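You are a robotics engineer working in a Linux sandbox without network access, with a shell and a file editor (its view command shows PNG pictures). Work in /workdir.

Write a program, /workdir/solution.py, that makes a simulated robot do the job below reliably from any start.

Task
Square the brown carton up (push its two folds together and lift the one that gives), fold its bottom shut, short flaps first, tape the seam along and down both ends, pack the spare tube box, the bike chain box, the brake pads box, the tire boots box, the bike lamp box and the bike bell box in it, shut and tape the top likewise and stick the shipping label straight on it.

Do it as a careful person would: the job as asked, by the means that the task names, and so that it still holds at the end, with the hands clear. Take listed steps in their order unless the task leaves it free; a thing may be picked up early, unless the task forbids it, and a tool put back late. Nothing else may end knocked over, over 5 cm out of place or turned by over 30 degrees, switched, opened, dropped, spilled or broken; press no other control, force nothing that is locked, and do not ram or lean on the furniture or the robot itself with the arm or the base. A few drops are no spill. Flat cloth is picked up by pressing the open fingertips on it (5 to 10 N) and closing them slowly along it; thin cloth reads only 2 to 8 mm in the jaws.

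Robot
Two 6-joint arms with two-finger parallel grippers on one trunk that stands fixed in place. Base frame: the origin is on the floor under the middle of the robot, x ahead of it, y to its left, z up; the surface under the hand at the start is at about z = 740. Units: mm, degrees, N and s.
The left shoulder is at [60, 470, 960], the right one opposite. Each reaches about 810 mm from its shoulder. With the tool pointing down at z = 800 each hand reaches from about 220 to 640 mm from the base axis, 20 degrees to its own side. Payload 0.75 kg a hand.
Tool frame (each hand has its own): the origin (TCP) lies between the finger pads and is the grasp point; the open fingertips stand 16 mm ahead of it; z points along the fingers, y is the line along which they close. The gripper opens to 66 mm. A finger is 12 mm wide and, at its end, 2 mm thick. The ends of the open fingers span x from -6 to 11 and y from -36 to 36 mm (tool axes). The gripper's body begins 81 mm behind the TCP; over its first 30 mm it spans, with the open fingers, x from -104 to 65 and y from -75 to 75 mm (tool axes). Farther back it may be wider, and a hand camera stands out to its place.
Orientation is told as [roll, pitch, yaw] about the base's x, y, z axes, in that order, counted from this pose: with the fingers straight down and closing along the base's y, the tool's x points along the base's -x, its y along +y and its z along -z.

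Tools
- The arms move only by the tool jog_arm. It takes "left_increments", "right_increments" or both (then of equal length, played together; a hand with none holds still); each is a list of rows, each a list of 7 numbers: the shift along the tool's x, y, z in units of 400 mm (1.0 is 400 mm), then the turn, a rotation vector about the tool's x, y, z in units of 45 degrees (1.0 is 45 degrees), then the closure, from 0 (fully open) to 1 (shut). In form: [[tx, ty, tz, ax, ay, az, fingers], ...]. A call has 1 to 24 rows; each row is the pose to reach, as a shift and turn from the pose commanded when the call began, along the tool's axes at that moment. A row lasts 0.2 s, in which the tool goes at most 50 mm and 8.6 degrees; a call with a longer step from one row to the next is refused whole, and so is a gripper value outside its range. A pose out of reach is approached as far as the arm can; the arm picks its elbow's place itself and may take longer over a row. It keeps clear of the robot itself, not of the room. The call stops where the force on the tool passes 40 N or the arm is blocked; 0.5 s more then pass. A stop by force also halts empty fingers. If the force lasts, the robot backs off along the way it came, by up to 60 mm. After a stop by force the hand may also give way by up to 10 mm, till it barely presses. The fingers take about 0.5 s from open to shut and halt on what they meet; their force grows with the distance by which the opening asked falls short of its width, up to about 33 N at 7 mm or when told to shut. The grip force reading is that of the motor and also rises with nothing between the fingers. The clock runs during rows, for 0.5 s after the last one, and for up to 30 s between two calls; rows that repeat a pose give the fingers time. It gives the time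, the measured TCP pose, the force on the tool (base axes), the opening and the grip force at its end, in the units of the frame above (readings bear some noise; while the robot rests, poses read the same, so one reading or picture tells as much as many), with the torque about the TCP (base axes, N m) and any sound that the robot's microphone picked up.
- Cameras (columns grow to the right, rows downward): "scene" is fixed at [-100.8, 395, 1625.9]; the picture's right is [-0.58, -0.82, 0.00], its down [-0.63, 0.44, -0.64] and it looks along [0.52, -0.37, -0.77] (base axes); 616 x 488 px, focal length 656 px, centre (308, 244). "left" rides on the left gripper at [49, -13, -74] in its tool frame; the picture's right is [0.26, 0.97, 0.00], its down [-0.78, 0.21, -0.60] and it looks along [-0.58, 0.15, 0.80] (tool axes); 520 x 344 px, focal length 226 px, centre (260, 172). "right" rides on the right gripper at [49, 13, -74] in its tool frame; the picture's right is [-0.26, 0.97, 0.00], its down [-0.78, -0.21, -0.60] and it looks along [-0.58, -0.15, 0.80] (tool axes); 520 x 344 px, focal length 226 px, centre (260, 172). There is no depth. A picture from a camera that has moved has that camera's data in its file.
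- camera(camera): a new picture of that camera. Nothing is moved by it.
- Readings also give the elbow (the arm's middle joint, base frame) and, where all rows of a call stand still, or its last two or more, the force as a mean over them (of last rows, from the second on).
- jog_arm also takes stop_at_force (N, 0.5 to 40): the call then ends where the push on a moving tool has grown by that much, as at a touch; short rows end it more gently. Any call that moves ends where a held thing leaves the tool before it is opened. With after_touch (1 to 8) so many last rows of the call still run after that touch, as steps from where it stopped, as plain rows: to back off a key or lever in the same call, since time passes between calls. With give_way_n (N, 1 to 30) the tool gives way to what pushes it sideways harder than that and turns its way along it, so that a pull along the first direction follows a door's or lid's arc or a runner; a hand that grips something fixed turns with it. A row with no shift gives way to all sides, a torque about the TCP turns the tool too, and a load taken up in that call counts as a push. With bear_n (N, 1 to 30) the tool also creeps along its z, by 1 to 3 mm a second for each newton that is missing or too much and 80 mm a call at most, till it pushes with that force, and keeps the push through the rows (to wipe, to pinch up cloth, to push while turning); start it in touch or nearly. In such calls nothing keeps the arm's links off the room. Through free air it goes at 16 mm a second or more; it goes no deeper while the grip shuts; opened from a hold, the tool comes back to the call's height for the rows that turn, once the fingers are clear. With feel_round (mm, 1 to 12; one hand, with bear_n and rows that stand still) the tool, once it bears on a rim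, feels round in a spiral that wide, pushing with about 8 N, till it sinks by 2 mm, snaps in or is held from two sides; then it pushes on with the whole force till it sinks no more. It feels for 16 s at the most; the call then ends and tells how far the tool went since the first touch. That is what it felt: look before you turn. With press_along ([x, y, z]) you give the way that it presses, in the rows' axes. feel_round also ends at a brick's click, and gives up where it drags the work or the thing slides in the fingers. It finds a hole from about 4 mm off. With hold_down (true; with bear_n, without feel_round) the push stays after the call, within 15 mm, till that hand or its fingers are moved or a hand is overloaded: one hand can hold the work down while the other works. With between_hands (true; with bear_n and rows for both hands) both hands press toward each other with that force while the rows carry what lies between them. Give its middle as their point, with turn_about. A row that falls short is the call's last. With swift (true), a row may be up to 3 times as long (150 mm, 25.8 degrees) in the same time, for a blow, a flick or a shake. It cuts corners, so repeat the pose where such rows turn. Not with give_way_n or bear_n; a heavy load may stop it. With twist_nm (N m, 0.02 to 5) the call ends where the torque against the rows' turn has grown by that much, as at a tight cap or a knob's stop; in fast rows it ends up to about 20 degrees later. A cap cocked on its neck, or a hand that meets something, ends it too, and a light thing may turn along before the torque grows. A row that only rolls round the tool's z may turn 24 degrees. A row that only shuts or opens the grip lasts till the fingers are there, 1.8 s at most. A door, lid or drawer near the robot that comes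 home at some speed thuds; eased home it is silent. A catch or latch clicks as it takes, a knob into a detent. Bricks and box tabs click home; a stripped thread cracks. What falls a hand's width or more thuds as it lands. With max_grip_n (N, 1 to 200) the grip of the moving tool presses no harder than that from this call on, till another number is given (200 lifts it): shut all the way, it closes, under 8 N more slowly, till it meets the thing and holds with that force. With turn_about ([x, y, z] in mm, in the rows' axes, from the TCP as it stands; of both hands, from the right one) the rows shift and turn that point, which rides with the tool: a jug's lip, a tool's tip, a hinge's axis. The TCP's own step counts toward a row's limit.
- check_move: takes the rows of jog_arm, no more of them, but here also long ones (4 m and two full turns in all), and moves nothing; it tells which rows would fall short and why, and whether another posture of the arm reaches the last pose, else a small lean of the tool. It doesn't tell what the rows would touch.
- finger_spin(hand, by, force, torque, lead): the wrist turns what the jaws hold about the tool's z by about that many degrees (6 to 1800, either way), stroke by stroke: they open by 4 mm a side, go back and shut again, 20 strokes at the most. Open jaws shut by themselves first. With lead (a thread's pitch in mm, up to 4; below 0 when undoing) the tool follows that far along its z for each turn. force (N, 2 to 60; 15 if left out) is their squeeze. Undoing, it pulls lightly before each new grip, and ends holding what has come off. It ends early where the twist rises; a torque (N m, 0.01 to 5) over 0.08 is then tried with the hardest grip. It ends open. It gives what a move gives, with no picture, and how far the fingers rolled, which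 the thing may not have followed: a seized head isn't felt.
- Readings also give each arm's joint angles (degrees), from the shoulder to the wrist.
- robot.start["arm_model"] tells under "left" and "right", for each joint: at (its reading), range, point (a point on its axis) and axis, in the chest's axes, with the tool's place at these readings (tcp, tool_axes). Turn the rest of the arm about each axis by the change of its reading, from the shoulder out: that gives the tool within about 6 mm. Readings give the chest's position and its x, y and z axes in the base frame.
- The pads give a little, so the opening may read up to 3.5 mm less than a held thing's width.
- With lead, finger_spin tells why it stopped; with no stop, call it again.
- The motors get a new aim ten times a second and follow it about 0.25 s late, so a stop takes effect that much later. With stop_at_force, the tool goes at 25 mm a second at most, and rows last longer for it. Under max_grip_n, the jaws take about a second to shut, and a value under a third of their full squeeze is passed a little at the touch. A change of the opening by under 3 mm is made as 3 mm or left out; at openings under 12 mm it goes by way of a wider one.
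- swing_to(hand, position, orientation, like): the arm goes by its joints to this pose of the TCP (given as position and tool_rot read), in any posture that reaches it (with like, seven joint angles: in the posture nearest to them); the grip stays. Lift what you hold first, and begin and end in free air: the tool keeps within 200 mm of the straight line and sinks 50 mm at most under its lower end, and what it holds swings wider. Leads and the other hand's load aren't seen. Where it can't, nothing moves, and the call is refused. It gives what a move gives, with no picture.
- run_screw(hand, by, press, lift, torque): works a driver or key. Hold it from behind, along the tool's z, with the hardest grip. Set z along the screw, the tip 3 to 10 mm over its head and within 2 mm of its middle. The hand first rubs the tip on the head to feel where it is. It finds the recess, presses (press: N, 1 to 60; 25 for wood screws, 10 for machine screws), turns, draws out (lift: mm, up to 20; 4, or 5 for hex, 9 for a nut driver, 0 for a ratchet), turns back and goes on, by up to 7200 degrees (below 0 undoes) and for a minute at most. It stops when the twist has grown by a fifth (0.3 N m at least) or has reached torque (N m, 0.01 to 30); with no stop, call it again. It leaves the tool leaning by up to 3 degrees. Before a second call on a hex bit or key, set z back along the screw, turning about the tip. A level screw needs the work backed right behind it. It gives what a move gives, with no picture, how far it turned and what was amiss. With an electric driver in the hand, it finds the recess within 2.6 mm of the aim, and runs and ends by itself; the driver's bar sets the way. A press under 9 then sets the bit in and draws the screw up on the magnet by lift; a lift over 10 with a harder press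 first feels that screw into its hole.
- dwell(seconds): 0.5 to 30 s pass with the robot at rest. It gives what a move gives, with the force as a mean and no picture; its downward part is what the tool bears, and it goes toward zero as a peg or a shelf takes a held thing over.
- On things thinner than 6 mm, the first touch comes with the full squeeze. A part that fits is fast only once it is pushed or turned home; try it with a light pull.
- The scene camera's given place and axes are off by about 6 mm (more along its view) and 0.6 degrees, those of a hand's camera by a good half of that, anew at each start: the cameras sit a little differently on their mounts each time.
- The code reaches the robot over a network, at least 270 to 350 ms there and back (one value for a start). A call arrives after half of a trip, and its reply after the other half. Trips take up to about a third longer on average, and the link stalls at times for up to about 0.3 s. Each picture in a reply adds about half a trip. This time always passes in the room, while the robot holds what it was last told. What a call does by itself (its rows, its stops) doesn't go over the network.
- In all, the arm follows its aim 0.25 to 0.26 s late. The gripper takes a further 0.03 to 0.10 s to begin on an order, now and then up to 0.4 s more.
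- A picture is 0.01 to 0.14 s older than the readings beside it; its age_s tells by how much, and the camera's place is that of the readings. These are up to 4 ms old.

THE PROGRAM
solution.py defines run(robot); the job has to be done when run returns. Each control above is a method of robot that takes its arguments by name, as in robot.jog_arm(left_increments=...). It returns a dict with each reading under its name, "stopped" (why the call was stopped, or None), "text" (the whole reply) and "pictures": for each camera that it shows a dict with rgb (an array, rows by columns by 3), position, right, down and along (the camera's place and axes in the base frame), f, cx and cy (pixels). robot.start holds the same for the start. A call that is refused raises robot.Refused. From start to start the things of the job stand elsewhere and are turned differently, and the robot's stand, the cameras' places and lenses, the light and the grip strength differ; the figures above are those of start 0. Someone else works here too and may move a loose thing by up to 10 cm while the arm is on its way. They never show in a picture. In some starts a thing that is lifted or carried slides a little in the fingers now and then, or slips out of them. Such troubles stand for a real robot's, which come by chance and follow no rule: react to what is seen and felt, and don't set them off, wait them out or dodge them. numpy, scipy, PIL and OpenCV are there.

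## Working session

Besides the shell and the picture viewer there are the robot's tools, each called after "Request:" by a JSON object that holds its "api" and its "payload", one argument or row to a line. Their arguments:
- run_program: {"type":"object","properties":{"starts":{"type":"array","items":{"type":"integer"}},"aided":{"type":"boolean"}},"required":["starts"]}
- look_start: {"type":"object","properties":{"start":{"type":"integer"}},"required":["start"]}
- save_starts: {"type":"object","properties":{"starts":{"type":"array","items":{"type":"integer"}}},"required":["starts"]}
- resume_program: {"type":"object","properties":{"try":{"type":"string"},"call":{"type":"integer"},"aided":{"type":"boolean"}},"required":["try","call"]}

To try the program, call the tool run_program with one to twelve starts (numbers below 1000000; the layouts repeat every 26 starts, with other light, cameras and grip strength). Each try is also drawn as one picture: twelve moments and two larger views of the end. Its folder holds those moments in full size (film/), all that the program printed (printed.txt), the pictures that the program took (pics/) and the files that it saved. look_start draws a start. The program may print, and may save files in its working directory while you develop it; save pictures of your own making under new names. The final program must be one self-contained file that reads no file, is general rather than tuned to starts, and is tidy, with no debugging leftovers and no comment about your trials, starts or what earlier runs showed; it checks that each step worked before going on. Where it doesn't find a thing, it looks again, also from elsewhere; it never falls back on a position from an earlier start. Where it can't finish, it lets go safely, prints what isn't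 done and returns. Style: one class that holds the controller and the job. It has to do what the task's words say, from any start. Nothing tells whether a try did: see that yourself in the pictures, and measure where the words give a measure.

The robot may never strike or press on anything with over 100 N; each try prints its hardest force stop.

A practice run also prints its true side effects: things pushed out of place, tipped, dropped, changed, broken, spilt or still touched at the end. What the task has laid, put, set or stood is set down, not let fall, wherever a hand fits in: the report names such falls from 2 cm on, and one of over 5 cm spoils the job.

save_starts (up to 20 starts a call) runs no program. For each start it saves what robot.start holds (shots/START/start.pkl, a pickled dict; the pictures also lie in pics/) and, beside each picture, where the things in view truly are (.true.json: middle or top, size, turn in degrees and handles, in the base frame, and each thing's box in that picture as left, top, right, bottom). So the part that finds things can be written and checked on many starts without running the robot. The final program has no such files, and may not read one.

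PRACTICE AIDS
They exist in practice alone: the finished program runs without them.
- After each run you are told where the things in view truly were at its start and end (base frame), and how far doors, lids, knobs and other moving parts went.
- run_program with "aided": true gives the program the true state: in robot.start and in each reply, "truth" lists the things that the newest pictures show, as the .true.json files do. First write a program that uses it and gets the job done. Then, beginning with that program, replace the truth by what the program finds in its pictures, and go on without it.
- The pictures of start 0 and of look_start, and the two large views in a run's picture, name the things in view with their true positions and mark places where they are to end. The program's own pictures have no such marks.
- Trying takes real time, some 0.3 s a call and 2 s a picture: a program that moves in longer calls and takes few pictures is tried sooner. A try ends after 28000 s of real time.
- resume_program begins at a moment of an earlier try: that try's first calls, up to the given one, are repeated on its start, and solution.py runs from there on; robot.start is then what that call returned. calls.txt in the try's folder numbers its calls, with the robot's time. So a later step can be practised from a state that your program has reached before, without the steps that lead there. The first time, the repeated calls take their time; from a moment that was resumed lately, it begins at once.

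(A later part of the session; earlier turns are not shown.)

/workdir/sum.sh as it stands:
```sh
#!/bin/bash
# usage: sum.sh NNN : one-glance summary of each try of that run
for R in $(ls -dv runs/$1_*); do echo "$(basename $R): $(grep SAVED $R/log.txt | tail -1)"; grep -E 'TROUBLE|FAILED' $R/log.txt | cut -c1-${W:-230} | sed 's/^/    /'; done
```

Request:
{"api": "run_program", "payload": {
  "starts": [0,7,8,21,3,4,5,6],
  "aided": true
}}

```text
start 0: the program ran to its end; ended at 2423 s after 903 calls; force stops 0; side effects: none; picture: runs/074_start0/film.png
truly, at the start (base frame, mm): brown carton middle [420.0, -2.0, 742.0], turned -95.0 degrees; spare tube box middle [580.0, 362.0, 760.0], turned 8.0 degrees; brown carton inside top [375.0, 2.0, 823.0], turned -95.0 degrees; bike chain box middle [567.0, 252.0, 752.0], turned 6.0 degrees; brake pads box middle [394.0, 343.0, 751.0], turned -19.0 degrees; tire boots box middle [421.0, 217.0, 751.0], turned -2.0 degrees; bike lamp box middle [387.0, 424.0, 757.0], turned -95.0 degrees; bike bell box middle [303.0, 253.0, 759.0], turned -113.0 degrees; shipping label middle [506.0, -535.0, 815.0], turned -88.0 degrees; brown carton back bottom flap middle [314.0, -152.0, 751.0], turned to 0.0 degrees (shut 90.0, open 0.0); brown carton front bottom flap middle [329.0, 7.0, 742.0], turned to 0.0 degrees (shut 90.0, open 0.0); brown carton left bottom flap middle [336.0, 41.0, 748.0], turned to 0.0 degrees (shut 90.0, open 0.0); brown carton back wall middle [405.0, -161.0, 751.0], turned to 178.0 degrees (shut 90.0, open 0.0); brown carton left wall middle [423.0, 33.0, 748.0], turned to 2.0 degrees (shut 90.0, open 0.0); brown carton back top flap middle [496.0, -169.0, 751.0], turned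 to 0.0 degrees (shut 90.0, open 0.0); brown carton front top flap middle [511.0, -10.0, 742.0], turned to 0.0 degrees (shut 90.0, open 0.0)
truly, at the end (base frame, mm): brown carton middle [352.0, -181.0, 792.0], turned 139.0 degrees; shipping label middle [506.0, -535.0, 815.0], turned -88.0 degrees; brown carton front top flap middle [379.0, -150.0, 843.0], turned to 90.2 degrees (shut 90.0, open 0.0); brown carton left top flap middle [462.0, -168.0, 839.0], turned to 90.2 degrees (shut 90.0, open 0.0); red tape gun middle [460.0, -382.0, 769.0], turned -1.0 degrees; brown carton left wall middle [493.0, -194.0, 792.0], turned to 89.0 degrees (shut 90.0, open 0.0); brown carton right top flap middle [347.0, -68.0, 839.0], turned to 90.2 degrees (shut 90.0, open 0.0); brown carton back top flap middle [430.0, -86.0, 843.0], turned to 90.3 degrees (shut 90.0, open 0.0); label feeder middle [532.0, -535.0, 777.0], turned -88.0 degrees
truly, parts that move: brown carton back bottom flap turns from 90 (shut) to 0 (open) degrees: 0 at the start, -1.5 to 90.7 on the way, 90.1 at the end; brown carton front bottom flap turns from 90 (shut) to 0 (open) degrees: 0 at the start, 0 to 90.7 on the way, 90 at the end; brown carton left bottom flap turns from 90 (shut) to 0 (open) degrees: 0 at the start, 0 to 161.3 on the way, 89.8 at the end; brown carton back wall turns from 90 (shut) to 0 (open) degrees: 178 at the start, 45 to 178 on the way, 91 at the end; brown carton left wall turns from 90 (shut) to 0 (open) degrees: 2 at the start, 2 to 135 on the way, 89 at the end; brown carton back top flap turns from 90 (shut) to 0 (open) degrees: 0 at the start, -78.1 to 90.3 on the way, 90.3 at the end; brown carton front top flap turns from 90 (shut) to 0 (open) degrees: 0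 at the start, -77.1 to 90.3 on the way, 90.2 at the end; brown carton right bottom flap turns from 90 (shut) to 0 (open) degrees: -0 at the start, -0 to 160.7 on the way, 89.8 at the end

start 7: the program ran to its end; ended at 1159 s after 409 calls; force stops 0; side effects: bs carton is still touched; picture: runs/074_start7/film.png
truly, at the start (base frame, mm): brown carton middle [476.0, 81.0, 742.0], turned -81.0 degrees; spare tube box middle [702.0, 389.0, 760.0], turned 3.0 degrees; brown carton inside top [432.0, 74.0, 823.0], turned -81.0 degrees; bike chain box middle [704.0, 273.0, 752.0], turned 30.0 degrees; brake pads box middle [566.0, 392.0, 751.0], turned 22.0 degrees; tire boots box middle [584.0, 293.0, 751.0], turned -14.0 degrees; bike lamp box middle [431.0, 423.0, 757.0], turned -66.0 degrees; bike bell box middle [446.0, 257.0, 759.0], turned -80.0 degrees; shipping label middle [732.0, -474.0, 815.0], turned -87.0 degrees; brown carton back bottom flap middle [410.0, -91.0, 751.0], turned to 0.0 degrees (shut 90.0, open 0.0); brown carton front bottom flap middle [386.0, 67.0, 742.0], turned to 0.0 degrees (shut 90.0, open 0.0); brown carton left bottom flap middle [384.0, 103.0, 748.0], turned to 0.0 degrees (shut 90.0, open 0.0); brown carton back wall middle [500.0, -77.0, 751.0], turned to 178.0 degrees (shut 90.0, open 0.0); brown carton left wall middle [471.0, 116.0, 748.0], turned to 2.0 degrees (shut 90.0, open 0.0); brown carton left top flap middle [557.0, 129.0, 748.0], turned to 0.0 degrees (shut 90.0, open 0.0); brown carton back top flap middle [590.0, -64.0, 751.0], turned to 0.0 degrees (shut 90.0, open 0.0)
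truly, at the end (base frame, mm): spare tube box middle [702.0, 389.0, 760.0], turned 3.0 degrees; brown carton inside top [242.0, -12.0, 854.0], turned -90.0 degrees; bike chain box middle [704.0, 273.0, 752.0], turned 30.0 degrees; brake pads box middle [566.0, 392.0, 751.0], turned 22.0 degrees; tire boots box middle [584.0, 293.0, 751.0], turned -14.0 degrees; bike lamp box middle [431.0, 423.0, 757.0], turned -66.0 degrees; bike bell box middle [446.0, 257.0, 759.0], turned -80.0 degrees; shipping label middle [732.0, -474.0, 815.0], turned -87.0 degrees; brown carton back wall middle [334.0, -18.0, 871.0], turned to 92.3 degrees (shut 90.0, open 0.0); brown carton back top flap middle [391.0, -18.0, 800.0], turned to 0.7 degrees (shut 90.0, open 0.0); brown carton left wall middle [271.0, 102.0, 819.0], turned to 87.7 degrees (shut 90.0, open 0.0); brown carton left top flap middle [326.0, 102.0, 752.0], turned to 0.1 degrees (shut 90.0, open 0.0); brown carton left bottom flap middle [242.0, 62.0, 851.0], turned to 95.6 degrees (shut 90.0, open 0.0); brown carton back bottom flap middle [270.0, -18.0, 884.0], turned to 90.1 degrees (shut 90.0, open 0.0); brown carton right wall middle [271.0, -131.0, 819.0], turned to 87.7 degrees (shut 90.0, open 0.0); brown carton right bottom flap middle [244.0, -91.0, 853.0], turned to 95.4 degrees (shut 90.0, open 0.0)
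truly, parts that move: brown carton back bottom flap turns from 90 (shut) to 0 (open) degrees: 0 at the start, -3 to 90.5 on the way, 90.1 at the end; brown carton front bottom flap turns from 90 (shut) to 0 (open) degrees: 0 at the start, -6.3 to 90.5 on the way, 89.6 at the end; brown carton left bottom flap turns from 90 (shut) to 0 (open) degrees: 0 at the start, 0 to 157.3 on the way, 95.6 at the end; brown carton back wall turns from 90 (shut) to 0 (open) degrees: 178 at the start, 45 to 178 on the way, 92.3 at the end; brown carton left wall turns from 90 (shut) to 0 (open) degrees: 2 at the start, 2 to 135 on the way, 87.7 at the end; brown carton left top flap turns from 90 (shut) to 0 (open) degrees: 0 at the start, 0 to 0.1 on the way, 0.1 at the end; brown carton back top flap turns from 90 (shut) to 0 (open) degrees: 0 at the start, 0 to 0.7 on the way, 0.7 at the end; brown carton front top flap turns from 90 (shut) to 0 (open) degrees: 0 at the start, 0 to 2.1 on the way, 1 at the end

start 8: the program ran to its end; ended at 921 s after 326 calls; force stops 1, the hardest at 44 N; side effects: bs carton is still touched; bs carton back is still touched; bs carton front bottom is still touched; picture: runs/074_start8/film.png
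truly, at the start (base frame, mm): brown carton middle [392.0, 97.0, 742.0], turned -65.0 degrees; spare tube box middle [538.0, 418.0, 760.0], turned 4.0 degrees; brown carton inside top [352.0, 78.0, 823.0], turned -65.0 degrees; bike chain box middle [565.0, 260.0, 752.0], turned 13.0 degrees; brake pads box middle [389.0, 413.0, 751.0], turned 4.0 degrees; tire boots box middle [453.0, 308.0, 751.0], turned -2.0 degrees; bike lamp box middle [294.0, 437.0, 757.0], turned -124.0 degrees; bike bell box middle [319.0, 303.0, 759.0], turned -91.0 degrees; shipping label middle [377.0, -475.0, 815.0], turned -85.0 degrees; brown carton back bottom flap middle [377.0, -86.0, 751.0], turned to 0.0 degrees (shut 90.0, open 0.0); brown carton back wall middle [460.0, -48.0, 751.0], turned to 178.0 degrees (shut 90.0, open 0.0); brown carton front bottom flap middle [309.0, 58.0, 742.0], turned to 0.0 degrees (shut 90.0, open 0.0); brown carton left bottom flap middle [298.0, 92.0, 748.0], turned to 0.0 degrees (shut 90.0, open 0.0); brown carton left wall middle [377.0, 129.0, 748.0], turned to 2.0 degrees (shut 90.0, open 0.0); brown carton back top flap middle [543.0, -9.0, 751.0], turned to 0.0 degrees (shut 90.0, open 0.0); brown carton front top flap middle [475.0, 136.0, 742.0], turned to 0.0 degrees (shut 90.0, open 0.0)
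truly, at the end (base frame, mm): brown carton middle [288.0, -39.0, 871.0], turned -54.0 degrees; spare tube box middle [538.0, 418.0, 760.0], turned 4.0 degrees; brown carton inside top [354.0, 9.0, 916.0], turned -54.0 degrees; bike chain box middle [565.0, 260.0, 752.0], turned 13.0 degrees; brake pads box middle [389.0, 413.0, 751.0], turned 4.0 degrees; tire boots box middle [453.0, 308.0, 751.0], turned -2.0 degrees; bike lamp box middle [294.0, 437.0, 757.0], turned -124.0 degrees; bike bell box middle [319.0, 303.0, 759.0], turned -91.0 degrees; shipping label middle [377.0, -475.0, 815.0], turned -85.0 degrees; brown carton back wall middle [450.0, -21.0, 871.0], turned to 120.3 degrees (shut 90.0, open 0.0); brown carton front bottom flap middle [287.0, -39.0, 963.0], turned to -0.4 degrees (shut 90.0, open 0.0); brown carton back bottom flap middle [450.0, -21.0, 963.0], turned to -0.1 degrees (shut 90.0, open 0.0); brown carton front top flap middle [288.0, -39.0, 780.0], turned to 1.0 degrees (shut 90.0, open 0.0); brown carton back top flap middle [450.0, -21.0, 780.0], turned to -0.1 degrees (shut 90.0, open 0.0); brown carton left wall middle [301.0, 65.0, 871.0], turned to 59.7 degrees (shut 90.0, open 0.0); brown carton left bottom flap middle [301.0, 65.0, 959.0], turned to 0.1 degrees (shut 90.0, open 0.0)
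truly, parts that move: brown carton back bottom flap turns from 90 (shut) to 0 (open) degrees: 0 at the start, -1.8 to 0 on the way, -0.1 at the end; brown carton back wall turns from 90 (shut) to 0 (open) degrees: 178 at the start, 45 to 178 on the way, 120.3 at the end; brown carton front bottom flap turns from 90 (shut) to 0 (open) degrees: 0 at the start, -1.7 to 0 on the way, -0.4 at the end; brown carton left bottom flap turns from 90 (shut) to 0 (open) degrees: 0 at the start, -1.4 to 7.8 on the way, 0.1 at the end; brown carton left wall turns from 90 (shut) to 0 (open) degrees: 2 at the start, 2 to 135 on the way, 59.7 at the end; brown carton back top flap turns from 90 (shut) to 0 (open) degrees: 0 at the start, -0.2 to 1 on the way, -0.1 at the end; brown carton front top flap turns from 90 (shut) to 0 (open) degrees: 0 at the start, -0.1 to 1.2 on the way, 1 at the end; brown carton left top flap turns from 90 (shut) to 0 (open) degrees: 0 at the start, -1.5 to 0 on the way, -1.5 at the end

start 21: the program ran to its end; ended at 859 s after 302 calls; force stops 0; side effects: none; picture: runs/074_start21/film.png
truly, at the start (base frame, mm): brown carton middle [405.0, 35.0, 742.0], turned -90.0 degrees; spare tube box middle [535.0, 345.0, 760.0], turned -4.0 degrees; brown carton inside top [360.0, 35.0, 823.0], turned -90.0 degrees; bike chain box middle [525.0, 240.0, 752.0], turned 3.0 degrees; brake pads box middle [410.0, 350.0, 751.0], turned 5.0 degrees; tire boots box middle [405.0, 245.0, 751.0], turned -6.0 degrees; bike lamp box middle [305.0, 345.0, 757.0], turned -86.0 degrees; bike bell box middle [305.0, 240.0, 759.0], turned -95.0 degrees; shipping label middle [490.0, -500.0, 815.0], turned -90.0 degrees; brown carton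 back bottom flap middle [314.0, -125.0, 751.0], turned to 0.0 degrees (shut 90.0, open 0.0); brown carton back wall middle [405.0, -125.0, 751.0], turned to 178.0 degrees (shut 90.0, open 0.0); brown carton front bottom flap middle [314.0, 35.0, 742.0], turned to 0.0 degrees (shut 90.0, open 0.0); brown carton left bottom flap middle [318.0, 70.0, 748.0], turned to 0.0 degrees (shut 90.0, open 0.0); brown carton back top flap middle [496.0, -125.0, 751.0], turned to 0.0 degrees (shut 90.0, open 0.0); brown carton left wall middle [405.0, 70.0, 748.0], turned to 2.0 degrees (shut 90.0, open 0.0); brown carton front top flap middle [496.0, 35.0, 742.0], turned to 0.0 degrees (shut 90.0, open 0.0)
truly, at the end (base frame, mm): brown carton middle [346.0, -164.0, 871.0], turned -40.0 degrees; spare tube box middle [535.0, 345.0, 760.0], turned -4.0 degrees; brown carton inside top [399.0, -101.0, 916.0], turned -40.0 degrees; bike chain box middle [525.0, 240.0, 752.0], turned 3.0 degrees; brake pads box middle [410.0, 350.0, 751.0], turned 5.0 degrees; tire boots box middle [405.0, 245.0, 751.0], turned -6.0 degrees; bike lamp box middle [305.0, 345.0, 757.0], turned -86.0 degrees; bike bell box middle [305.0, 240.0, 759.0], turned -95.0 degrees; shipping label middle [490.0, -500.0, 815.0], turned -90.0 degrees; brown carton front bottom flap middle [367.0, -139.0, 946.0], turned to 53.5 degrees (shut 90.0, open 0.0); brown carton right bottom flap middle [460.0, -150.0, 912.0], turned to 98.4 degrees (shut 90.0, open 0.0); brown carton right wall middle [490.0, -177.0, 871.0], turned to 88.5 degrees (shut 90.0, open 0.0); red tape gun middle [413.0, -359.0, 769.0], turned -5.0 degrees; brown carton back bottom flap middle [433.0, -66.0, 946.0], turned to 53.5 degrees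 (shut 90.0, open 0.0); brown carton left bottom flap middle [341.0, -54.0, 913.0], turned to 97.7 degrees (shut 90.0, open 0.0); brown carton front top flap middle [347.0, -163.0, 780.0], turned to 1.8 degrees (shut 90.0, open 0.0)
truly, parts that move: brown carton back bottom flap turns from 90 (shut) to 0 (open) degrees: 0 at the start, -1.5 to 90.6 on the way, 53.5 at the end; brown carton back wall turns from 90 (shut) to 0 (open) degrees: 178 at the start, 45 to 178 on the way, 91.5 at the end; brown carton front bottom flap turns from 90 (shut) to 0 (open) degrees: 0 at the start, -0.1 to 90.6 on the way, 53.5 at the end; brown carton left bottom flap turns from 90 (shut) to 0 (open) degrees: 0 at the start, 0 to 160.1 on the way, 97.7 at the end; brown carton back top flap turns from 90 (shut) to 0 (open) degrees: 0 at the start, 0 to 2.1 on the way, 1 at the end; brown carton left wall turns from 90 (shut) to 0 (open) degrees: 2 at the start, 2 to 135 on the way, 88.5 at the end; brown carton front top flap turns from 90 (shut) to 0 (open) degrees: 0 at the start, -0.3 to 2.9 on the way, 1.8 at the end; brown carton right bottom flap turns from 90 (shut) to 0 (open) degrees: -0 at the start, -0 to 161.3 on the way, 98.4 at the end

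start 3: the program ran to its end; ended at 2581 s after 937 calls; force stops 0; side effects: bs label is still touched; bs label does not stay where it was left; picture: runs/074_start3/film.png
truly, at the start (base frame, mm): brown carton middle [452.0, 58.0, 742.0], turned -75.0 degrees; spare tube box middle [645.0, 327.0, 760.0], turned -7.0 degrees; brown carton inside top [409.0, 47.0, 823.0], turned -75.0 degrees; bike chain box middle [656.0, 207.0, 752.0], turned 18.0 degrees; brake pads box middle [525.0, 395.0, 751.0], turned -23.0 degrees; tire boots box middle [481.0, 231.0, 751.0], turned 8.0 degrees; bike lamp box middle [384.0, 389.0, 757.0], turned -96.0 degrees; bike bell box middle [376.0, 255.0, 759.0], turned -101.0 degrees; shipping label middle [599.0, -524.0, 815.0], turned -119.0 degrees; brown carton front bottom flap middle [364.0, 35.0, 742.0], turned to 0.0 degrees (shut 90.0, open 0.0); brown carton left bottom flap middle [358.0, 70.0, 748.0], turned to 0.0 degrees (shut 90.0, open 0.0); brown carton back bottom flap middle [405.0, -120.0, 751.0], turned to 0.0 degrees (shut 90.0, open 0.0); brown carton left wall middle [443.0, 92.0, 748.0], turned to 2.0 degrees (shut 90.0, open 0.0); brown carton back wall middle [493.0, -96.0, 751.0], turned to 178.0 degrees (shut 90.0, open 0.0); brown carton left top flap middle [527.0, 115.0, 748.0], turned to 0.0 degrees (shut 90.0, open 0.0); brown carton front top flap middle [540.0, 82.0, 742.0], turned to 0.0 degrees (shut 90.0, open 0.0)
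truly, at the end (base frame, mm): brown carton middle [464.0, -59.0, 792.0], turned -47.0 degrees; shipping label middle [347.0, -354.0, 1068.0], turned 76.0 degrees; brown carton back top flap middle [379.0, -147.0, 843.0], turned to 90.2 degrees (shut 90.0, open 0.0); brown carton right top flap middle [457.0, -174.0, 839.0], turned to 90.3 degrees (shut 90.0, open 0.0); brown carton back wall middle [349.0, -175.0, 792.0], turned to 92.4 degrees (shut 90.0, open 0.0); brown carton right wall middle [486.0, -202.0, 792.0], turned to 87.6 degrees (shut 90.0, open 0.0); brown carton front top flap middle [434.0, -86.0, 843.0], turned to 90.3 degrees (shut 90.0, open 0.0); brown carton left top flap middle [356.0, -60.0, 839.0], turned to 90.0 degrees (shut 90.0, open 0.0); red tape gun middle [532.0, -352.0, 769.0], turned 5.0 degrees
truly, parts that move: brown carton front bottom flap turns from 90 (shut) to 0 (open) degrees: 0 at the start, 0 to 90.6 on the way, 90.3 at the end; brown carton left bottom flap turns from 90 (shut) to 0 (open) degrees: 0 at the start, 0 to 164.7 on the way, 89.7 at the end; brown carton back bottom flap turns from 90 (shut) to 0 (open) degrees: 0 at the start, -1.5 to 90.6 on the way, 90 at the end; brown carton left wall turns from 90 (shut) to 0 (open) degrees: 2 at the start, 2 to 135 on the way, 87.6 at the end; brown carton back wall turns from 90 (shut) to 0 (open) degrees: 178 at the start, 45 to 178 on the way, 92.4 at the end; brown carton left top flap turns from 90 (shut) to 0 (open) degrees: 0 at the start, 0 to 146 on the way, 90 at the end; brown carton front top flap turns from 90 (shut) to 0 (open) degrees: 0 at the start, -76.3 to 90.3 on the way, 90.3 at the end; brown carton right bottom flap turns from 90 (shut) to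 0 (open) degrees: -0 at the start, -0 to 161.1 on the way, 90 at the end

start 4: the program ran to its end; ended at 1184 s after 416 calls; force stops 1, the hardest at 40 N; side effects: bs gun is still touched; picture: runs/074_start4/film.png
truly, at the start (base frame, mm): brown carton middle [486.0, 43.0, 742.0], turned -85.0 degrees; spare tube box middle [721.0, 306.0, 760.0], turned -12.0 degrees; brown carton inside top [442.0, 39.0, 823.0], turned -85.0 degrees; bike chain box middle [664.0, 187.0, 752.0], turned -4.0 degrees; brake pads box middle [533.0, 357.0, 751.0], turned -25.0 degrees; tire boots box middle [552.0, 239.0, 751.0], turned -11.0 degrees; bike lamp box middle [391.0, 391.0, 757.0], turned -92.0 degrees; bike bell box middle [413.0, 225.0, 759.0], turned -100.0 degrees; shipping label middle [520.0, -547.0, 815.0], turned -79.0 degrees; brown carton back bottom flap middle [411.0, -125.0, 751.0], turned to 0.0 degrees (shut 90.0, open 0.0); brown carton front bottom flap middle [396.0, 34.0, 742.0], turned to 0.0 degrees (shut 90.0, open 0.0); brown carton left bottom flap middle [396.0, 70.0, 748.0], turned to 0.0 degrees (shut 90.0, open 0.0); brown carton back wall middle [502.0, -116.0, 751.0], turned to 178.0 degrees (shut 90.0, open 0.0); brown carton left wall middle [483.0, 78.0, 748.0], turned to 2.0 degrees (shut 90.0, open 0.0); brown carton back top flap middle [593.0, -108.0, 751.0], turned to 0.0 degrees (shut 90.0, open 0.0); brown carton front top flap middle [577.0, 52.0, 742.0], turned to 0.0 degrees (shut 90.0, open 0.0)
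truly, at the end (base frame, mm): brown carton middle [359.0, -163.0, 871.0], turned -38.0 degrees; spare tube box middle [721.0, 306.0, 760.0], turned -12.0 degrees; brown carton inside top [410.0, -99.0, 916.0], turned -38.0 degrees; bike chain box middle [664.0, 187.0, 752.0], turned -4.0 degrees; brake pads box middle [533.0, 357.0, 751.0], turned -25.0 degrees; tire boots box middle [552.0, 239.0, 751.0], turned -11.0 degrees; bike lamp box middle [391.0, 391.0, 757.0], turned -92.0 degrees; bike bell box middle [413.0, 225.0, 759.0], turned -100.0 degrees; shipping label middle [520.0, -547.0, 815.0], turned -79.0 degrees; red tape gun middle [534.0, -341.0, 945.0], turned 9.0 degrees; brown carton right wall middle [502.0, -171.0, 871.0], turned to 89.6 degrees (shut 90.0, open 0.0); brown carton right bottom flap middle [471.0, -146.0, 913.0], turned to 98.1 degrees (shut 90.0, open 0.0); label feeder middle [545.0, -542.0, 777.0], turned -79.0 degrees; brown carton right top flap middle [502.0, -171.0, 784.0], turned to -0.0 degrees (shut 90.0, open 0.0); brown carton front bottom flap middle [385.0, -131.0, 922.0], turned to 90.8 degrees (shut 90.0, open 0.0); brown carton front top flap middle [360.0, -162.0, 780.0], turned to 1.7 degrees (shut 90.0, open 0.0)
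truly, parts that move: brown carton back bottom flap turns from 90 (shut) to 0 (open) degrees: 0 at the start, -1.7 to 90.9 on the way, 90.7 at the end; brown carton front bottom flap turns from 90 (shut) to 0 (open) degrees: 0 at the start, -1.9 to 90.9 on the way, 90.8 at the end; brown carton left bottom flap turns from 90 (shut) to 0 (open) degrees: 0 at the start, 0 to 162.1 on the way, 99 at the end; brown carton back wall turns from 90 (shut) to 0 (open) degrees: 178 at the start, 45 to 178 on the way, 90.4 at the end; brown carton left wall turns from 90 (shut) to 0 (open) degrees: 2 at the start, 2 to 135 on the way, 89.6 at the end; brown carton back top flap turns from 90 (shut) to 0 (open) degrees: 0 at the start, 0 to 2.2 on the way, 1.1 at the end; brown carton front top flap turns from 90 (shut) to 0 (open) degrees: 0 at the start, 0 to 2 on the way, 1.7 at the end; brown carton left top flap turns from 90 (shut) to 0 (open) degrees: 0 at the start, 0 to 0 on the way, 0 at the end

start 5: the program ran to its end; ended at 867 s after 309 calls; force stops 0; side effects: none; picture: runs/074_start5/film.png
truly, at the start (base frame, mm): brown carton middle [355.0, 50.0, 742.0], turned -63.0 degrees; spare tube box middle [463.0, 436.0, 760.0], turned 7.0 degrees; brown carton inside top [315.0, 30.0, 823.0], turned -63.0 degrees; bike chain box middle [518.0, 245.0, 752.0], turned 15.0 degrees; brake pads box middle [506.0, 358.0, 751.0], turned 1.0 degrees; tire boots box middle [409.0, 239.0, 751.0], turned -10.0 degrees; bike lamp box middle [344.0, 334.0, 757.0], turned -110.0 degrees; bike bell box middle [272.0, 249.0, 759.0], turned -94.0 degrees; shipping label middle [551.0, -533.0, 815.0], turned -85.0 degrees; brown carton back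 bottom flap middle [345.0, -134.0, 751.0], turned to 0.0 degrees (shut 90.0, open 0.0); brown carton back wall middle [426.0, -93.0, 751.0], turned to 178.0 degrees (shut 90.0, open 0.0); brown carton front bottom flap middle [273.0, 9.0, 742.0], turned to 0.0 degrees (shut 90.0, open 0.0); brown carton left bottom flap middle [261.0, 42.0, 748.0], turned to 0.0 degrees (shut 90.0, open 0.0); brown carton left wall middle [339.0, 81.0, 748.0], turned to 2.0 degrees (shut 90.0, open 0.0); brown carton back top flap middle [508.0, -53.0, 751.0], turned to 0.0 degrees (shut 90.0, open 0.0); brown carton front top flap middle [437.0, 90.0, 742.0], turned to 0.0 degrees (shut 90.0, open 0.0)
truly, at the end (base frame, mm): brown carton middle [364.0, -144.0, 871.0], turned 0.0 degrees; spare tube box middle [463.0, 436.0, 760.0], turned 7.0 degrees; bike chain box middle [518.0, 245.0, 752.0], turned 15.0 degrees; brake pads box middle [506.0, 358.0, 751.0], turned 1.0 degrees; tire boots box middle [409.0, 239.0, 751.0], turned -10.0 degrees; bike lamp box middle [344.0, 334.0, 757.0], turned -110.0 degrees; bike bell box middle [272.0, 249.0, 759.0], turned -94.0 degrees; shipping label middle [551.0, -533.0, 815.0], turned -85.0 degrees; brown carton back bottom flap middle [443.0, -16.0, 960.0], turned to 21.1 degrees (shut 90.0, open 0.0); brown carton back wall middle [443.0, -2.0, 871.0], turned to 119.4 degrees (shut 90.0, open 0.0); brown carton front bottom flap middle [364.0, -143.0, 963.0], turned to 1.1 degrees (shut 90.0, open 0.0); brown carton right bottom flap middle [537.0, -84.0, 954.0], turned to -28.5 degrees (shut 90.0, open 0.0); brown carton left bottom flap middle [286.0, -71.0, 959.0], turned to -0.3 degrees (shut 90.0, open 0.0); brown carton back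 top flap middle [443.0, -7.0, 780.0], turned to 6.8 degrees (shut 90.0, open 0.0); brown carton right top flap middle [521.0, -75.0, 784.0], turned to -1.5 degrees (shut 90.0, open 0.0); brown carton left wall middle [287.0, -71.0, 871.0], turned to 60.6 degrees (shut 90.0, open 0.0)
truly, parts that move: brown carton back bottom flap turns from 90 (shut) to 0 (open) degrees: 0 at the start, -1.7 to 39.5 on the way, 21.1 at the end; brown carton back wall turns from 90 (shut) to 0 (open) degrees: 178 at the start, 45 to 178 on the way, 119.4 at the end; brown carton front bottom flap turns from 90 (shut) to 0 (open) degrees: 0 at the start, -1.8 to 1.1 on the way, 1.1 at the end; brown carton left bottom flap turns from 90 (shut) to 0 (open) degrees: 0 at the start, -0.3 to 7.8 on the way, -0.3 at the end; brown carton left wall turns from 90 (shut) to 0 (open) degrees: 2 at the start, 2 to 135 on the way, 60.6 at the end; brown carton back top flap turns from 90 (shut) to 0 (open) degrees: 0 at the start, -2.2 to 18.5 on the way, 6.8 at the end; brown carton front top flap turns from 90 (shut) to 0 (open) degrees: 0 at the start, -0.5 to 0.4 on the way, -0.5 at the end; brown carton right bottom flap turns from 90 (shut) to 0 (open) degrees: -0 at the start, -63.3 to 8.2 on the way, -28.5 at the end

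start 6: the program ran to its end; ended at 1010 s after 357 calls; force stops 0; side effects: bs carton is still touched; bs carton back is still touched; picture: runs/074_start6/film.png
truly, at the start (base frame, mm): brown carton middle [372.0, 33.0, 742.0], turned -90.0 degrees; spare tube box middle [570.0, 347.0, 760.0], turned 0.0 degrees; brown carton inside top [327.0, 33.0, 823.0], turned -90.0 degrees; bike chain box middle [529.0, 238.0, 752.0], turned -19.0 degrees; brake pads box middle [403.0, 336.0, 751.0], turned -15.0 degrees; tire boots box middle [382.0, 225.0, 751.0], turned 2.0 degrees; bike lamp box middle [295.0, 374.0, 757.0], turned -87.0 degrees; bike bell box middle [281.0, 246.0, 759.0], turned -94.0 degrees; shipping label middle [447.0, -522.0, 815.0], turned -81.0 degrees; brown carton back wall middle [372.0, -127.0, 751.0], turned to 178.0 degrees (shut 90.0, open 0.0); brown carton back bottom flap middle [281.0, -127.0, 751.0], turned to 0.0 degrees (shut 90.0, open 0.0); brown carton front bottom flap middle [280.0, 33.0, 742.0], turned to 0.0 degrees (shut 90.0, open 0.0); brown carton left wall middle [372.0, 68.0, 748.0], turned to 2.0 degrees (shut 90.0, open 0.0); brown carton back top flap middle [463.0, -127.0, 751.0], turned to 0.0 degrees (shut 90.0, open 0.0); brown carton left bottom flap middle [284.0, 68.0, 748.0], turned to 0.0 degrees (shut 90.0, open 0.0); brown carton front top flap middle [463.0, 33.0, 742.0], turned to 0.0 degrees (shut 90.0, open 0.0)
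truly, at the end (base frame, mm): brown carton middle [315.0, -44.0, 871.0], turned -39.0 degrees; spare tube box middle [570.0, 347.0, 760.0], turned 0.0 degrees; brown carton inside top [367.0, 19.0, 916.0], turned -39.0 degrees; bike chain box middle [529.0, 238.0, 752.0], turned -19.0 degrees; brake pads box middle [403.0, 336.0, 751.0], turned -15.0 degrees; tire boots box middle [382.0, 225.0, 751.0], turned 2.0 degrees; bike lamp box middle [295.0, 374.0, 757.0], turned -87.0 degrees; bike bell box middle [281.0, 246.0, 759.0], turned -94.0 degrees; shipping label middle [447.0, -522.0, 815.0], turned -81.0 degrees; brown carton back wall middle [470.0, 7.0, 871.0], turned to 123.3 degrees (shut 90.0, open 0.0); brown carton front bottom flap middle [316.0, -43.0, 963.0], turned to 1.3 degrees (shut 90.0, open 0.0); brown carton back bottom flap middle [473.0, 10.0, 963.0], turned to -5.7 degrees (shut 90.0, open 0.0); brown carton back top flap middle [470.0, 7.0, 780.0], turned to -0.1 degrees (shut 90.0, open 0.0); brown carton front top flap middle [316.0, -43.0, 780.0], turned to 1.1 degrees (shut 90.0, open 0.0); brown carton right wall middle [482.0, -93.0, 871.0], turned to 56.7 degrees (shut 90.0, open 0.0); brown carton left wall middle [304.0, 56.0, 871.0], turned to 56.7 degrees (shut 90.0, open 0.0)
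truly, parts that move: brown carton back wall turns from 90 (shut) to 0 (open) degrees: 178 at the start, 45 to 178 on the way, 123.3 at the end; brown carton back bottom flap turns from 90 (shut) to 0 (open) degrees: 0 at the start, -18 to 0 on the way, -5.7 at the end; brown carton front bottom flap turns from 90 (shut) to 0 (open) degrees: 0 at the start, -1.6 to 4.4 on the way, 1.3 at the end; brown carton left wall turns from 90 (shut) to 0 (open) degrees: 2 at the start, 2 to 135 on the way, 56.7 at the end; brown carton back top flap turns from 90 (shut) to 0 (open) degrees: 0 at the start, -5.6 to 4.5 on the way, -0.1 at the end; brown carton left bottom flap turns from 90 (shut) to 0 (open) degrees: 0 at the start, -2.3 to 11.6 on the way, -1.2 at the end; brown carton front top flap turns from 90 (shut) to 0 (open) degrees: 0 at the start, -0.1 to 1.2 on the way, 1.1 at the end; brown carton right bottom flap turns from 90 (shut) to 0 (open) degrees: -0 at the start, -0 to 20.7 on the way, 7.7 at the end
```

```bash
cd /workdir; ./sum.sh 074 | head -60
```

```text
074_start0: SAVED tape2 call 869 t 2358 real 2381
    TROUBLE 628 the tire boots box is not in the fingers ['stow', 'move_box', 'check']
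    TROUBLE 890 the label is out of reach ['stick_label', 'take_label', 'plan_peel']
    TROUBLE 897 the label is out of reach ['stick_label', 'plan_peel']
    FAILED 902 RuntimeError('the label is out of reach') ['attempt:1959', 'stick_label:1932', 'plan_peel:1833']
074_start3: SAVED tape2 call 891 t 2463 real 2513
    TROUBLE 308 the tape gun is not in the fingers ['seal', 'tape', 'roll', 'feel_gun']
    TROUBLE 621 the spare tube box is not in the fingers ['stow', 'move_box', 'check']
    TROUBLE 906 the label is not in the fingers ['stick_label', 'lay_label']
    TROUBLE 929 the label is out of reach ['stick_label', 'take_label', 'plan_peel']
    FAILED 936 RuntimeError('the label is out of reach') ['attempt:1959', 'stick_label:1932', 'plan_peel:1833']
074_start4: SAVED shut1 call 286 t 817 real 725
    TROUBLE 341 the tape has not run off the roll all the way ['seal', 'tape']
    TROUBLE 383 a move was cut short (stopped in row 4 (right hand): the force on the tool passed its limit at 40 N (the readings are from after the stop); the comman ['seal', 'tape', 'roll', 'go']
    FAILED 415 RuntimeError('the tape gun does not sit well in the fingers') ['attempt:1959', 'seal:1911', 'take_gun:1707', 'look_at_gun:1085']
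074_start5: SAVED tip call 237 t 667 real 584
    TROUBLE 291 the carton is not to be seen ['shut', 'fold', 'find_carton', 'find']
    FAILED 308 RuntimeError('the carton is not to be seen') ['attempt:1958', 'find_carton:1132', 'find:1125']
074_start6: SAVED tip call 186 t 519 real 465
    TROUBLE 230 a flap does not stay folded ['shut', 'fold']
    TROUBLE 288 the carton is not between the hands ['shut', 'fold', 'slide_for', 'carry']
    FAILED 356 RuntimeError('the carton is not between the hands') ['attempt:1959', 'shut:1537', 'fold:1513', 'slide_for:1315', 'carry:1263', 'squeeze:1258']
074_start7: SAVED shut1 call 287 t 830 real 740
    TROUBLE 377 the tape has not run off the roll all the way ['seal', 'tape']
    FAILED 408 RuntimeError('the carton is not to be seen') ['attempt:1958', 'find_carton:1132', 'find:1125']
074_start8: SAVED tip call 181 t 506 real 467
    TROUBLE 235 the carton is not to be seen ['shut', 'fold', 'find_carton', 'find']
    TROUBLE 248 a move was cut short (stopped in row 4 (left hand): the force on the tool passed its limit at 44 N (the readings are from after the stop); the command ['shut', 'fold', 'slide_for', 'carry']
    FAILED 325 RuntimeError('the carton is not between the hands') ['attempt:1959', 'shut:1537', 'fold:1513', 'slide_for:1315', 'carry:1263', 'squeeze:1258']
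074_start21: SAVED shut1 call 268 t 762 real 698
    TROUBLE 281 a move was cut short (stopped in row 8 (right hand): the held thing left the tool; the commanded pose is now the measured one) ['seal', 'take_gun', 'bend', 'follow']
    TROUBLE 294 the tape gun is out of reach ['seal', 'take_gun', 'plan_gun']
    FAILED 301 RuntimeError('the tape gun is out of reach') ['attempt:1959', 'seal:1911', 'take_gun:1693', 'plan_gun:1685']
```

```bash
cd /workdir && sed -n '/== square/,/TROUBLE/p' runs/074_start8/log.txt | grep -v -E 'bend|swing|set_grip' | cut -c1-170 | head -120
```

```text
== square
   fit carton_stays<approach stays 0.66 [ 1.7 -3.5 62. ]
  plans make_room<square_up {'left': ((0, 10, 1), 20), 'right': ((-60, 10, -1), 20)}
#85 make_room l[361 157 750]e[-3 1 0]F[0 0 4] r[436 5 753]e[-1 2 2]F[1 1 5]
#86 make_room l[361 157 750]e[-2 0 -1]F[-2 1 14] r[437 5 752]e[0 2 2]F[-3 -5 13]
#87 make_room l[398 95 750]e[-2 -1 -1]F[-8 8 12] r[405 -76 752]e[5 -2 2]F[9 9 4]
#88 make_room l[398 94 750]e[-1 -2 0]F[0 0 5] r[405 -76 752]e[5 -2 2]F[6 4 -2]
#89 make_room l[399 96 789]e[-1 0 -2]F[1 -1 -6] r[401 -75 789]e[1 -1 -1]F[3 4 -6]
   fit locate<see_flat 0 0.80 [ 4.1 -2.   3.1]
  carton [404.1  34.  740. ] from expected [ 4.1 -2. ] 3.1
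  true brown carton off [-0.8  0.4] 0.7 z 742.0 tilt 0
  opened 0.0 kbf=0 ktf=0 kw=178 fbf=0 lbf=0 ltf=0 lw=2 rbf=0 rw=2
   fit carton_stays<approach stays 0.76 [ 0.5 -0.3 80. ]
  plans push_folds<square_up {'left': (0, 20), 'right': (0, 20)}
#105 push_folds l[396 158 760]e[-1 -1 0]F[1 0 3] r[419 -251 770]e[-1 0 0]F[2 0 4]
#106 push_folds l[396 159 741]e[-2 1 1]F[-7 7 10] r[417 -251 748]e[-2 0 -1]F[-3 -3 3]
#107 push_folds l[400 155 741]e[2 4 1]F[-9 9 9] r[419 -242 749]e[0 1 0]F[-6 -2 4]
#108 push_folds l[401 153 741]e[3 2 1]F[-4 12 7] r[420 -238 750]e[0 4 0]F[-3 -9 4]
#109 push_folds l[400 152 741]e[2 1 1]F[-3 12 6] r[417 -238 757]e[-2 4 -1]F[2 -6 -7]
#110 push_folds l[401 151 742]e[3 1 2]F[-2 17 8] r[419 -239 751]e[0 3 1]F[-4 -16 4]
#111 push_folds l[401 151 742]e[3 1 2]F[-6 18 5] r[418 -239 758]e[-1 3 0]F[4 -11 -7]
#112 push_folds l[401 151 742]e[3 0 2]F[-3 21 6] r[420 -239 751]e[1 3 1]F[-4 -20 5]
#113 push_folds l[401 151 742]e[3 0 2]F[-5 19 5] r[418 -239 758]e[-1 3 0]F[4 -16 -8]
#114 push_folds l[401 151 742]e[3 0 2]F[-5 20 5] r[418 -234 784]e[-1 3 1]F[0 -16 -4]
#115 move l[400 150 741]e[2 0 1]F[-6 11 3] r[417 -226 810]e[-1 2 -1]F[0 -7 -5]
#116 move l[399 150 741]e[2 -1 1]F[-1 7 2] r[415 -194 858]e[-1 2 0]F[0 -5 -4]
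#117 move l[403 141 741]e[5 6 1]F[-10 13 10] r[414 -177 882]e[-1 1 -1]F[1 -2 -5]
#118 move l[404 114 742]e[4 3 2]F[-6 9 6] r[413 -162 898]e[-2 2 0]F[9 2 -3]
#119 move l[401 79 743]e[0 -1 3]F[-4 4 3] r[413 -164 906]e[-2 3 3]F[2 0 2]
#120 move l[404 75 742]e[2 4 2]F[-9 14 12] r[412 -157 905]e[-2 0 1]F[-6 -5 6]
#121 move l[401 69 770]e[-2 0 -3]F[6 -4 -9] r[414 -169 905]e[-1 2 1]F[3 0 2]
#122 move l[399 70 810]e[-3 -1 -2]F[6 -5 -9] r[414 -173 903]e[-1 2 1]F[2 0 5]
#123 move l[403 61 836]e[0 1 -2]F[0 2 -6] r[415 -165 904]e[0 2 2]F[-5 -4 4]
#124 move l[402 48 861]e[-1 1 -2]F[2 2 -7] r[415 -157 904]e[0 2 1]F[-6 -5 3]
#125 move l[403 34 881]e[-1 0 -3]F[1 1 -6] r[413 -145 904]e[0 2 2]F[-7 -4 4]
#126 move l[410 25 895]e[5 7 -7]F[-1 6 -7] r[419 -141 904]e[5 -6 2]F[-7 -9 5]
#128 move l[403 57 847]e[0 2 -2]F[0 0 2] r[414 -132 903]e[1 1 2]F[-6 -3 2]
#129 move l[401 76 792]e[-1 0 0]F[1 -1 4] r[414 -132 903]e[1 1 1]F[-5 -3 0]
#130 move l[401 81 756]e[-1 1 0]F[-4 4 5] r[414 -133 903]e[1 3 0]F[7 5 -3]
#131 move l[401 81 742]e[0 0 2]F[-7 8 10] r[415 -152 907]e[1 1 3]F[9 4 -3]
#132 move l[401 81 742]e[0 0 2]F[-8 8 8] r[417 -191 908]e[1 3 9]F[5 2 4]
#133 push_folds l[399 111 838]e[-1 0 -2]F[6 -5 -7] r[417 -219 938]e[-1 0 0]F[1 0 -7]
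   fit locate<see_flat 0 0.23 [ -0.5 -32.9   0.2]
   fit locate<see_flat 1 0.14 [-8.  -3.9  1.5]
   fit locate<see_flat 2 0.10 [63.7  1.9 -4.4]
   fit locate<see_flat 3 0.10 [25.3  8.   4.8]
   fit locate<see_flat 0 0.54 [ -0.4 -38.8  -0.1]
   fit locate<see_flat 1 0.47 [-1.  -3.2  3.1]
   fit locate<see_flat 2 0.48 [ 0.9 -4.4  4.8]
   fit locate<see_flat 3 0.48 [ 0.9 -4.4  4.8]
   fit match_card<see_flat card 0.74 [-0.2  3.3  0.6 -5.5]
  carton [409.2 -71.4 740. ] from expected [  1.4 -35.5] 0.6
  true brown carton off [-0.4  1.9] 0.2 z 742.0 tilt 0
  opened 82.5 kbf=0 ktf=0 kw=98 ftf=0 lbf=0 ltf=0 lw=81 rbf=0 rtf=0 rw=81
SAVED square call 142 t 393 real 371
== tip
   fit carton_stays<approach stays 0.59 [ 0.6 -7.6 74. ]
   fit locate<match_carton 0 0.49 [-1.4  7.1 -0.4]
   fit locate<match_carton 1 0.29 [-48.  -16.4 -27. ]
   fit locate<match_carton 2 0.26 [-29.9   8.9   1.4]
   fit locate<match_carton 3 0.24 [-31.6  -5.5  -3.3]
   fit match_card<match_carton card 0.72 [-1.  -6.6  0.  -7.7  2.6  1.6  0.6  4.1]
  carton [357.  -84.2 823. ] from expected [-2.4  0.8] -0.3
  true kbf=0 ktf=0 kw=98 fbf=0 rbf=0 rtf=0 rw=81 off [ 2.8 -2.1 -0.9 -0.3] 5.3 | seen skew -7.7 [2.6 1.6 0.6 4.1]
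  plans carry<stand_up {'left': ((-75, 1), 11), 'right': ((45, -1), 20)}
#166 squeeze l[401 38 823]e[0 0 0]F[-4 6 3] r[414 -201 820]e[-1 -1 -2]F[-1 -1 -7]
#167 squeeze l[401 37 824]e[0 -1 1]F[-4 14 4] r[415 -201 820]e[0 0 -3]F[-1 -12 -1]
#168 squeeze l[393 66 906]e[-3 -1 0]F[-12 17 0] r[408 -172 906]e[-1 1 0]F[-7 -13 0]
#169 squeeze l[391 82 908]e[-2 -1 2]F[-12 16 3] r[405 -155 906]e[-1 0 0]F[-9 -14 1]
#170 squeeze l[392 83 873]e[-1 -1 2]F[-13 17 6] r[406 -155 872]e[0 0 2]F[3 -12 4]
#171 squeeze l[394 83 872]e[1 0 2]F[-8 4 4] r[407 -155 871]e[0 0 1]F[-2 -2 3]
#172 squeeze l[396 114 869]e[0 1 -2]F[13 -7 -6] r[404 -185 869]e[-1 0 -1]F[11 4 -6]
   fit locate<match_carton 0 0.50 [  1.9 -10.8   2. ]
   fit locate<match_carton 1 0.49 [-0.6 -6.   0. ]
   fit locate<match_carton 2 0.49 [-5.9 -1.5 -3. ]
   fit locate<match_carton 3 0.49 [-5.9 -1.5 -3. ]
   fit match_card<match_carton card 0.77 [ -0.6  13.1  -0.9 -11.7  -4.1  -4.6  -1.6  -0.8]
  carton [400.8 -33.7 921. ] from expected [0.8 2.3] 1.2
  true kbf=0 ktf=1 kw=101 fbf=0 lbf=0 ltf=0 lw=79 rbf=0 rtf=0 rw=79 off [ 1.8 -2.9 -3.2  0.8] 4.9 | seen skew -11.7 [-1.5 -3.1 -1.   3.3]
SAVED tip call 181 t 506 real 467
== shut1
  at 400,-33,4 = 10
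   fit carton_stays<approach stays 0.45 [ 1.6 11.9 92. ]
   fit locate<match_carton 0 0.47 [  1.8 -11.7   0.9]
   fit locate<match_carton 1 0.46 [  1.6 -14.2  -1.5]
   fit locate<match_carton 2 0.48 [ -3.7 -26.9 -10.5]
   fit locate<match_carton 3 0.46 [ 0.7 -7.3 -0.8]
   fit match_card<match_carton card 0.77 [ -1.5  11.3  -1.  -11.6  -0.    0.4  -1.   -0.1]
  carton [401.  -34.2 921. ] from expected [ 0.1 -0.4] -0.1
  true kbf=0 kw=101 fbf=0 lbf=0 lw=79 rbf=0 rtf=0 rw=79 off [ 2.3 -1.5 -3.1  0.7] 4.9 | seen skew -11.6 [-1.5 -2.6 -1.   3.2]
  plans fold<shut {'left': ((16, -1), 11), 'right': ((16, 1), 11)}
#198 fold l[390 103 957]e[-1 -1 0]F[-6 4 1] r[412 -172 957]e[0 1 0]F[-7 -3 1]
#199 bear l[389 85 957]e[-2 -3 -2]F[0 2 -4] r[407 -151 958]e[-3 5 0]F[2 -2 -6]
#200 bear l[389 75 955]e[-4 -3 -2]F[-5 4 -1] r[405 -141 956]e[-4 6 -2]F[2 -1 -5]
#201 bear l[390 65 951]e[-3 -3 -2]F[-7 6 0] r[405 -131 953]e[-4 5 0]F[-1 -2 -4]
#202 bear l[391 56 944]e[-2 -1 -3]F[-8 6 0] r[406 -124 945]e[-2 2 -2]F[-9 -6 1]
#203 bear l[392 56 944]e[-2 -2 -3]F[-7 6 0] r[406 -124 944]e[-2 2 -2]F[-10 -6 0]
#204 fold l[390 55 944]e[-4 -3 -3]F[-2 3 1] r[405 -121 944]e[-3 5 -3]F[-2 -3 2]
#205 bear l[393 35 963]e[-3 -2 -4]F[-8 8 -2] r[403 -103 964]e[-4 2 -3]F[-9 -7 -1]
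#206 bear l[395 26 950]e[-1 1 -4]F[-9 8 -2] r[404 -93 950]e[-2 1 -4]F[-8 -7 0]
#207 bear l[395 26 931]e[-1 1 -5]F[-8 8 -1] r[405 -93 933]e[-1 0 -3]F[-9 -7 1]
#208 bear l[397 30 921]e[1 1 0]F[-8 9 4] r[406 -97 923]e[0 1 1]F[-2 -3 8]
#209 bear l[397 41 903]e[2 4 -7]F[-9 8 -1] r[409 -109 908]e[3 -4 -1]F[-10 -7 3]
#210 bear l[401 52 904]e[6 5 2]F[-8 9 5] r[412 -118 909]e[5 -2 7]F[-9 -6 10]
#211 bear l[406 59 907]e[11 7 14]F[-9 12 14] r[417 -126 911]e[9 -5 17]F[-12 -9 17]
#212 bear l[408 67 913]e[14 8 26]F[-14 17 18] r[422 -134 915]e[13 -7 29]F[-15 -13 22]
#213 bear l[410 75 919]e[16 9 37]F[-16 21 23] r[424 -142 919]e[14 -8 37]F[-18 -16 27]
#215 fold l[397 38 966]e[2 2 -2]F[12 -7 -1] r[406 -104 967]e[0 0 -1]F[12 7 -2]
#216 fold l[412 84 1015]e[1 1 -2]F[2 -1 -4] r[429 -149 1015]e[0 0 -2]F[3 1 -5]
   fit locate<match_carton 0 0.10 [  1.8 -10.5  -5.7]
   fit locate<match_carton 1 0.09 [-6.1 -7.7 -2.1]
   fit locate<match_carton 2 0.16 [-3.  12.4  7.9]
   fit locate<match_carton 3 0.24 [-11.8   2.1  -7.2]
   fit match_card<match_carton card 0.21 [ -7.   31.2   4.2  -3.5   1.6 -17.5  -6.3  12.8]
   fit locate<match_carton 0 0.09 [  1.2 -30.4  -1. ]
   fit locate<match_carton 1 0.20 [ -5.8 -22.2  -7.9]
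   fit locate<match_carton 2 0.20 [ 20.6   6.9 -12.4]
   fit locate<match_carton 3 0.26 [15.4 -8.6 -4.2]
   fit match_card<match_carton card 0.34 [ 36.5  -8.  -16.7  14.5 -16.    0.7   4.4   0. ]
   fit locate<match_carton 0 0.11 [ -6.3 -25.7  -4.7]
```

```bash
cd /workdir && for R in $(ls -dv runs/07[34]_*); do echo "$(basename $R): $(sed -n '/== square/,/SAVED shut1/p' $R/log.txt | grep -E 'SAVED|plans fold|opened|seen skew|TROUBLE' | sed -E 's/.*SAVED (\w+).*/|\1|/; s/.*plans fold.*left.: \((\([^)]*\)).*right.: \((\([^)]*\)).*/F\1\2/; s/.*opened ([0-9.]+).* kw=([0-9]+).*/o\1,k\2/; s/.* kw=([0-9]+).*skew ([-0-9.]+).*/k\1,s\2/; s/.*skew ([-0-9.]+).*/s\1/; s/TROUBLE.*/!!/' | head -14 | tr '\n' ' ')"; done | cut -c1-250
```

```text
073_start0: k90,s0.1 |square| k91,s-1.8 |tip| F(0, -1)(16, 1) k92,s-3.1 |short1| k92,s-0.9 F(-32, -1)(32, 1) k90,s0.2 |long1| !! k90,s-0.1 k92,s-1.6 
073_start1: k98,s-7.1 |square| k98,s-7.2 k92,s-3.3 |tip| F(0, -1)(16, 1) k90,s-1.3 |short1| k91,s0.0 F(-32, -1)(32, 1) k91,s-0.2 |long1| !! k90,s0.2 
073_start2: k89,s1.0 |square| k92,s-1.0 |tip| F(16, -1)(16, 1) k92,s-0.8 |short1| k91,s-0.3 s-0.4 F(-32, -1)(32, 1) k92,s-1.4 |long1| k92,s-1.5 |tape1| 
073_start7: k93,s-2.8 |square| k94,s-4.7 |tip| k94,s-4.8 k93,s-3.4 k93,s-3.3 F(0, -1)(0, 1) k92,s-2.3 |short1| k92,s-2.4 k92,s-0.2 F(32, 1)(32, 1) k92,s-1.0 
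073_start8: k88,s2.0 |square| k90,s-1.6 |tip| F(16, -1)(16, 1) k92,s-4.2 |short1| k92,s-0.9 F(-32, -1)(32, 1) k91,s0.0 |long1| !! k90,s0.4 !! 
073_start21: k95,s-4.6 |square| !! k101,s-9.6 k101,s-9.5 k86,s-0.2 |tip| k86,s-0.3 F(-8, -1)(-8, 1) k88,s-0.3 |short1| k88,s-0.8 k91,s-0.5 k91,s-0.5 
074_start0: o0.0,k178 o93.0,k87 |square| k87,s2.9 k88,s0.8 |tip| k89,s-0.4 F(16, -1)(16, 1) k89,s-0.5 k90,s0.8 F(-32, -1)(32, 1) k90,s-0.3 |shut1| 
074_start3: o0.0,k178 o89.8,k90 |square| k91,s-0.9 |tip| F(0, -1)(16, 1) k91,s-0.3 k91,s0.1 F(-32, -1)(32, 1) k91,s-1.0 |shut1| 
074_start4: o0.0,k178 o90.6,k89 |square| k93,s-3.7 |tip| k93,s-3.6 k94,s-3.9 F(16, -1)(16, 1) k90,s0.2 k89,s1.7 F(-32, -1)(32, 1) k90,s0.2 |shut1| 
074_start5: o0.0,k178 o0.0,k178 o0.0,k178 o0.0,k178 o0.0,k178 o85.5,k95 |square| k100,s-9.2 |tip| k100,s-9.6 F(16, -1)(16, 1) !! 
074_start6: o0.0,k178 o83.0,k97 |square| k97,s-6.9 k97,s-8.0 |tip| k97,s-8.0 F(8, -1)(16, 1) k123,s-29.9 !! k123,s-28.9 k123,s-29.3 !! s-26.8 
074_start7: o0.0,k178 o0.0,k178 o90.2,k90 |square| k91,s-2.5 |tip| F(-24, -1)(16, 1) k89,s-0.0 k90,s-0.1 F(32, 1)(32, 1) k91,s-1.0 |shut1| 
074_start8: o0.0,k178 o82.5,k98 |square| k98,s-7.7 k101,s-11.7 |tip| k101,s-11.6 F(16, -1)(16, 1) !! k122,s-28.2 !! s-21.5 k116,s-20.8 k116,s-20.4 
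074_start21: o0.0,k178 o92.4,k88 |square| k91,s-1.4 |tip| k92,s-2.6 F(16, -1)(16, 1) k91,s-2.3 k92,s-1.3 F(-32, -1)(32, 1) k91,s-0.7 |shut1| 
```

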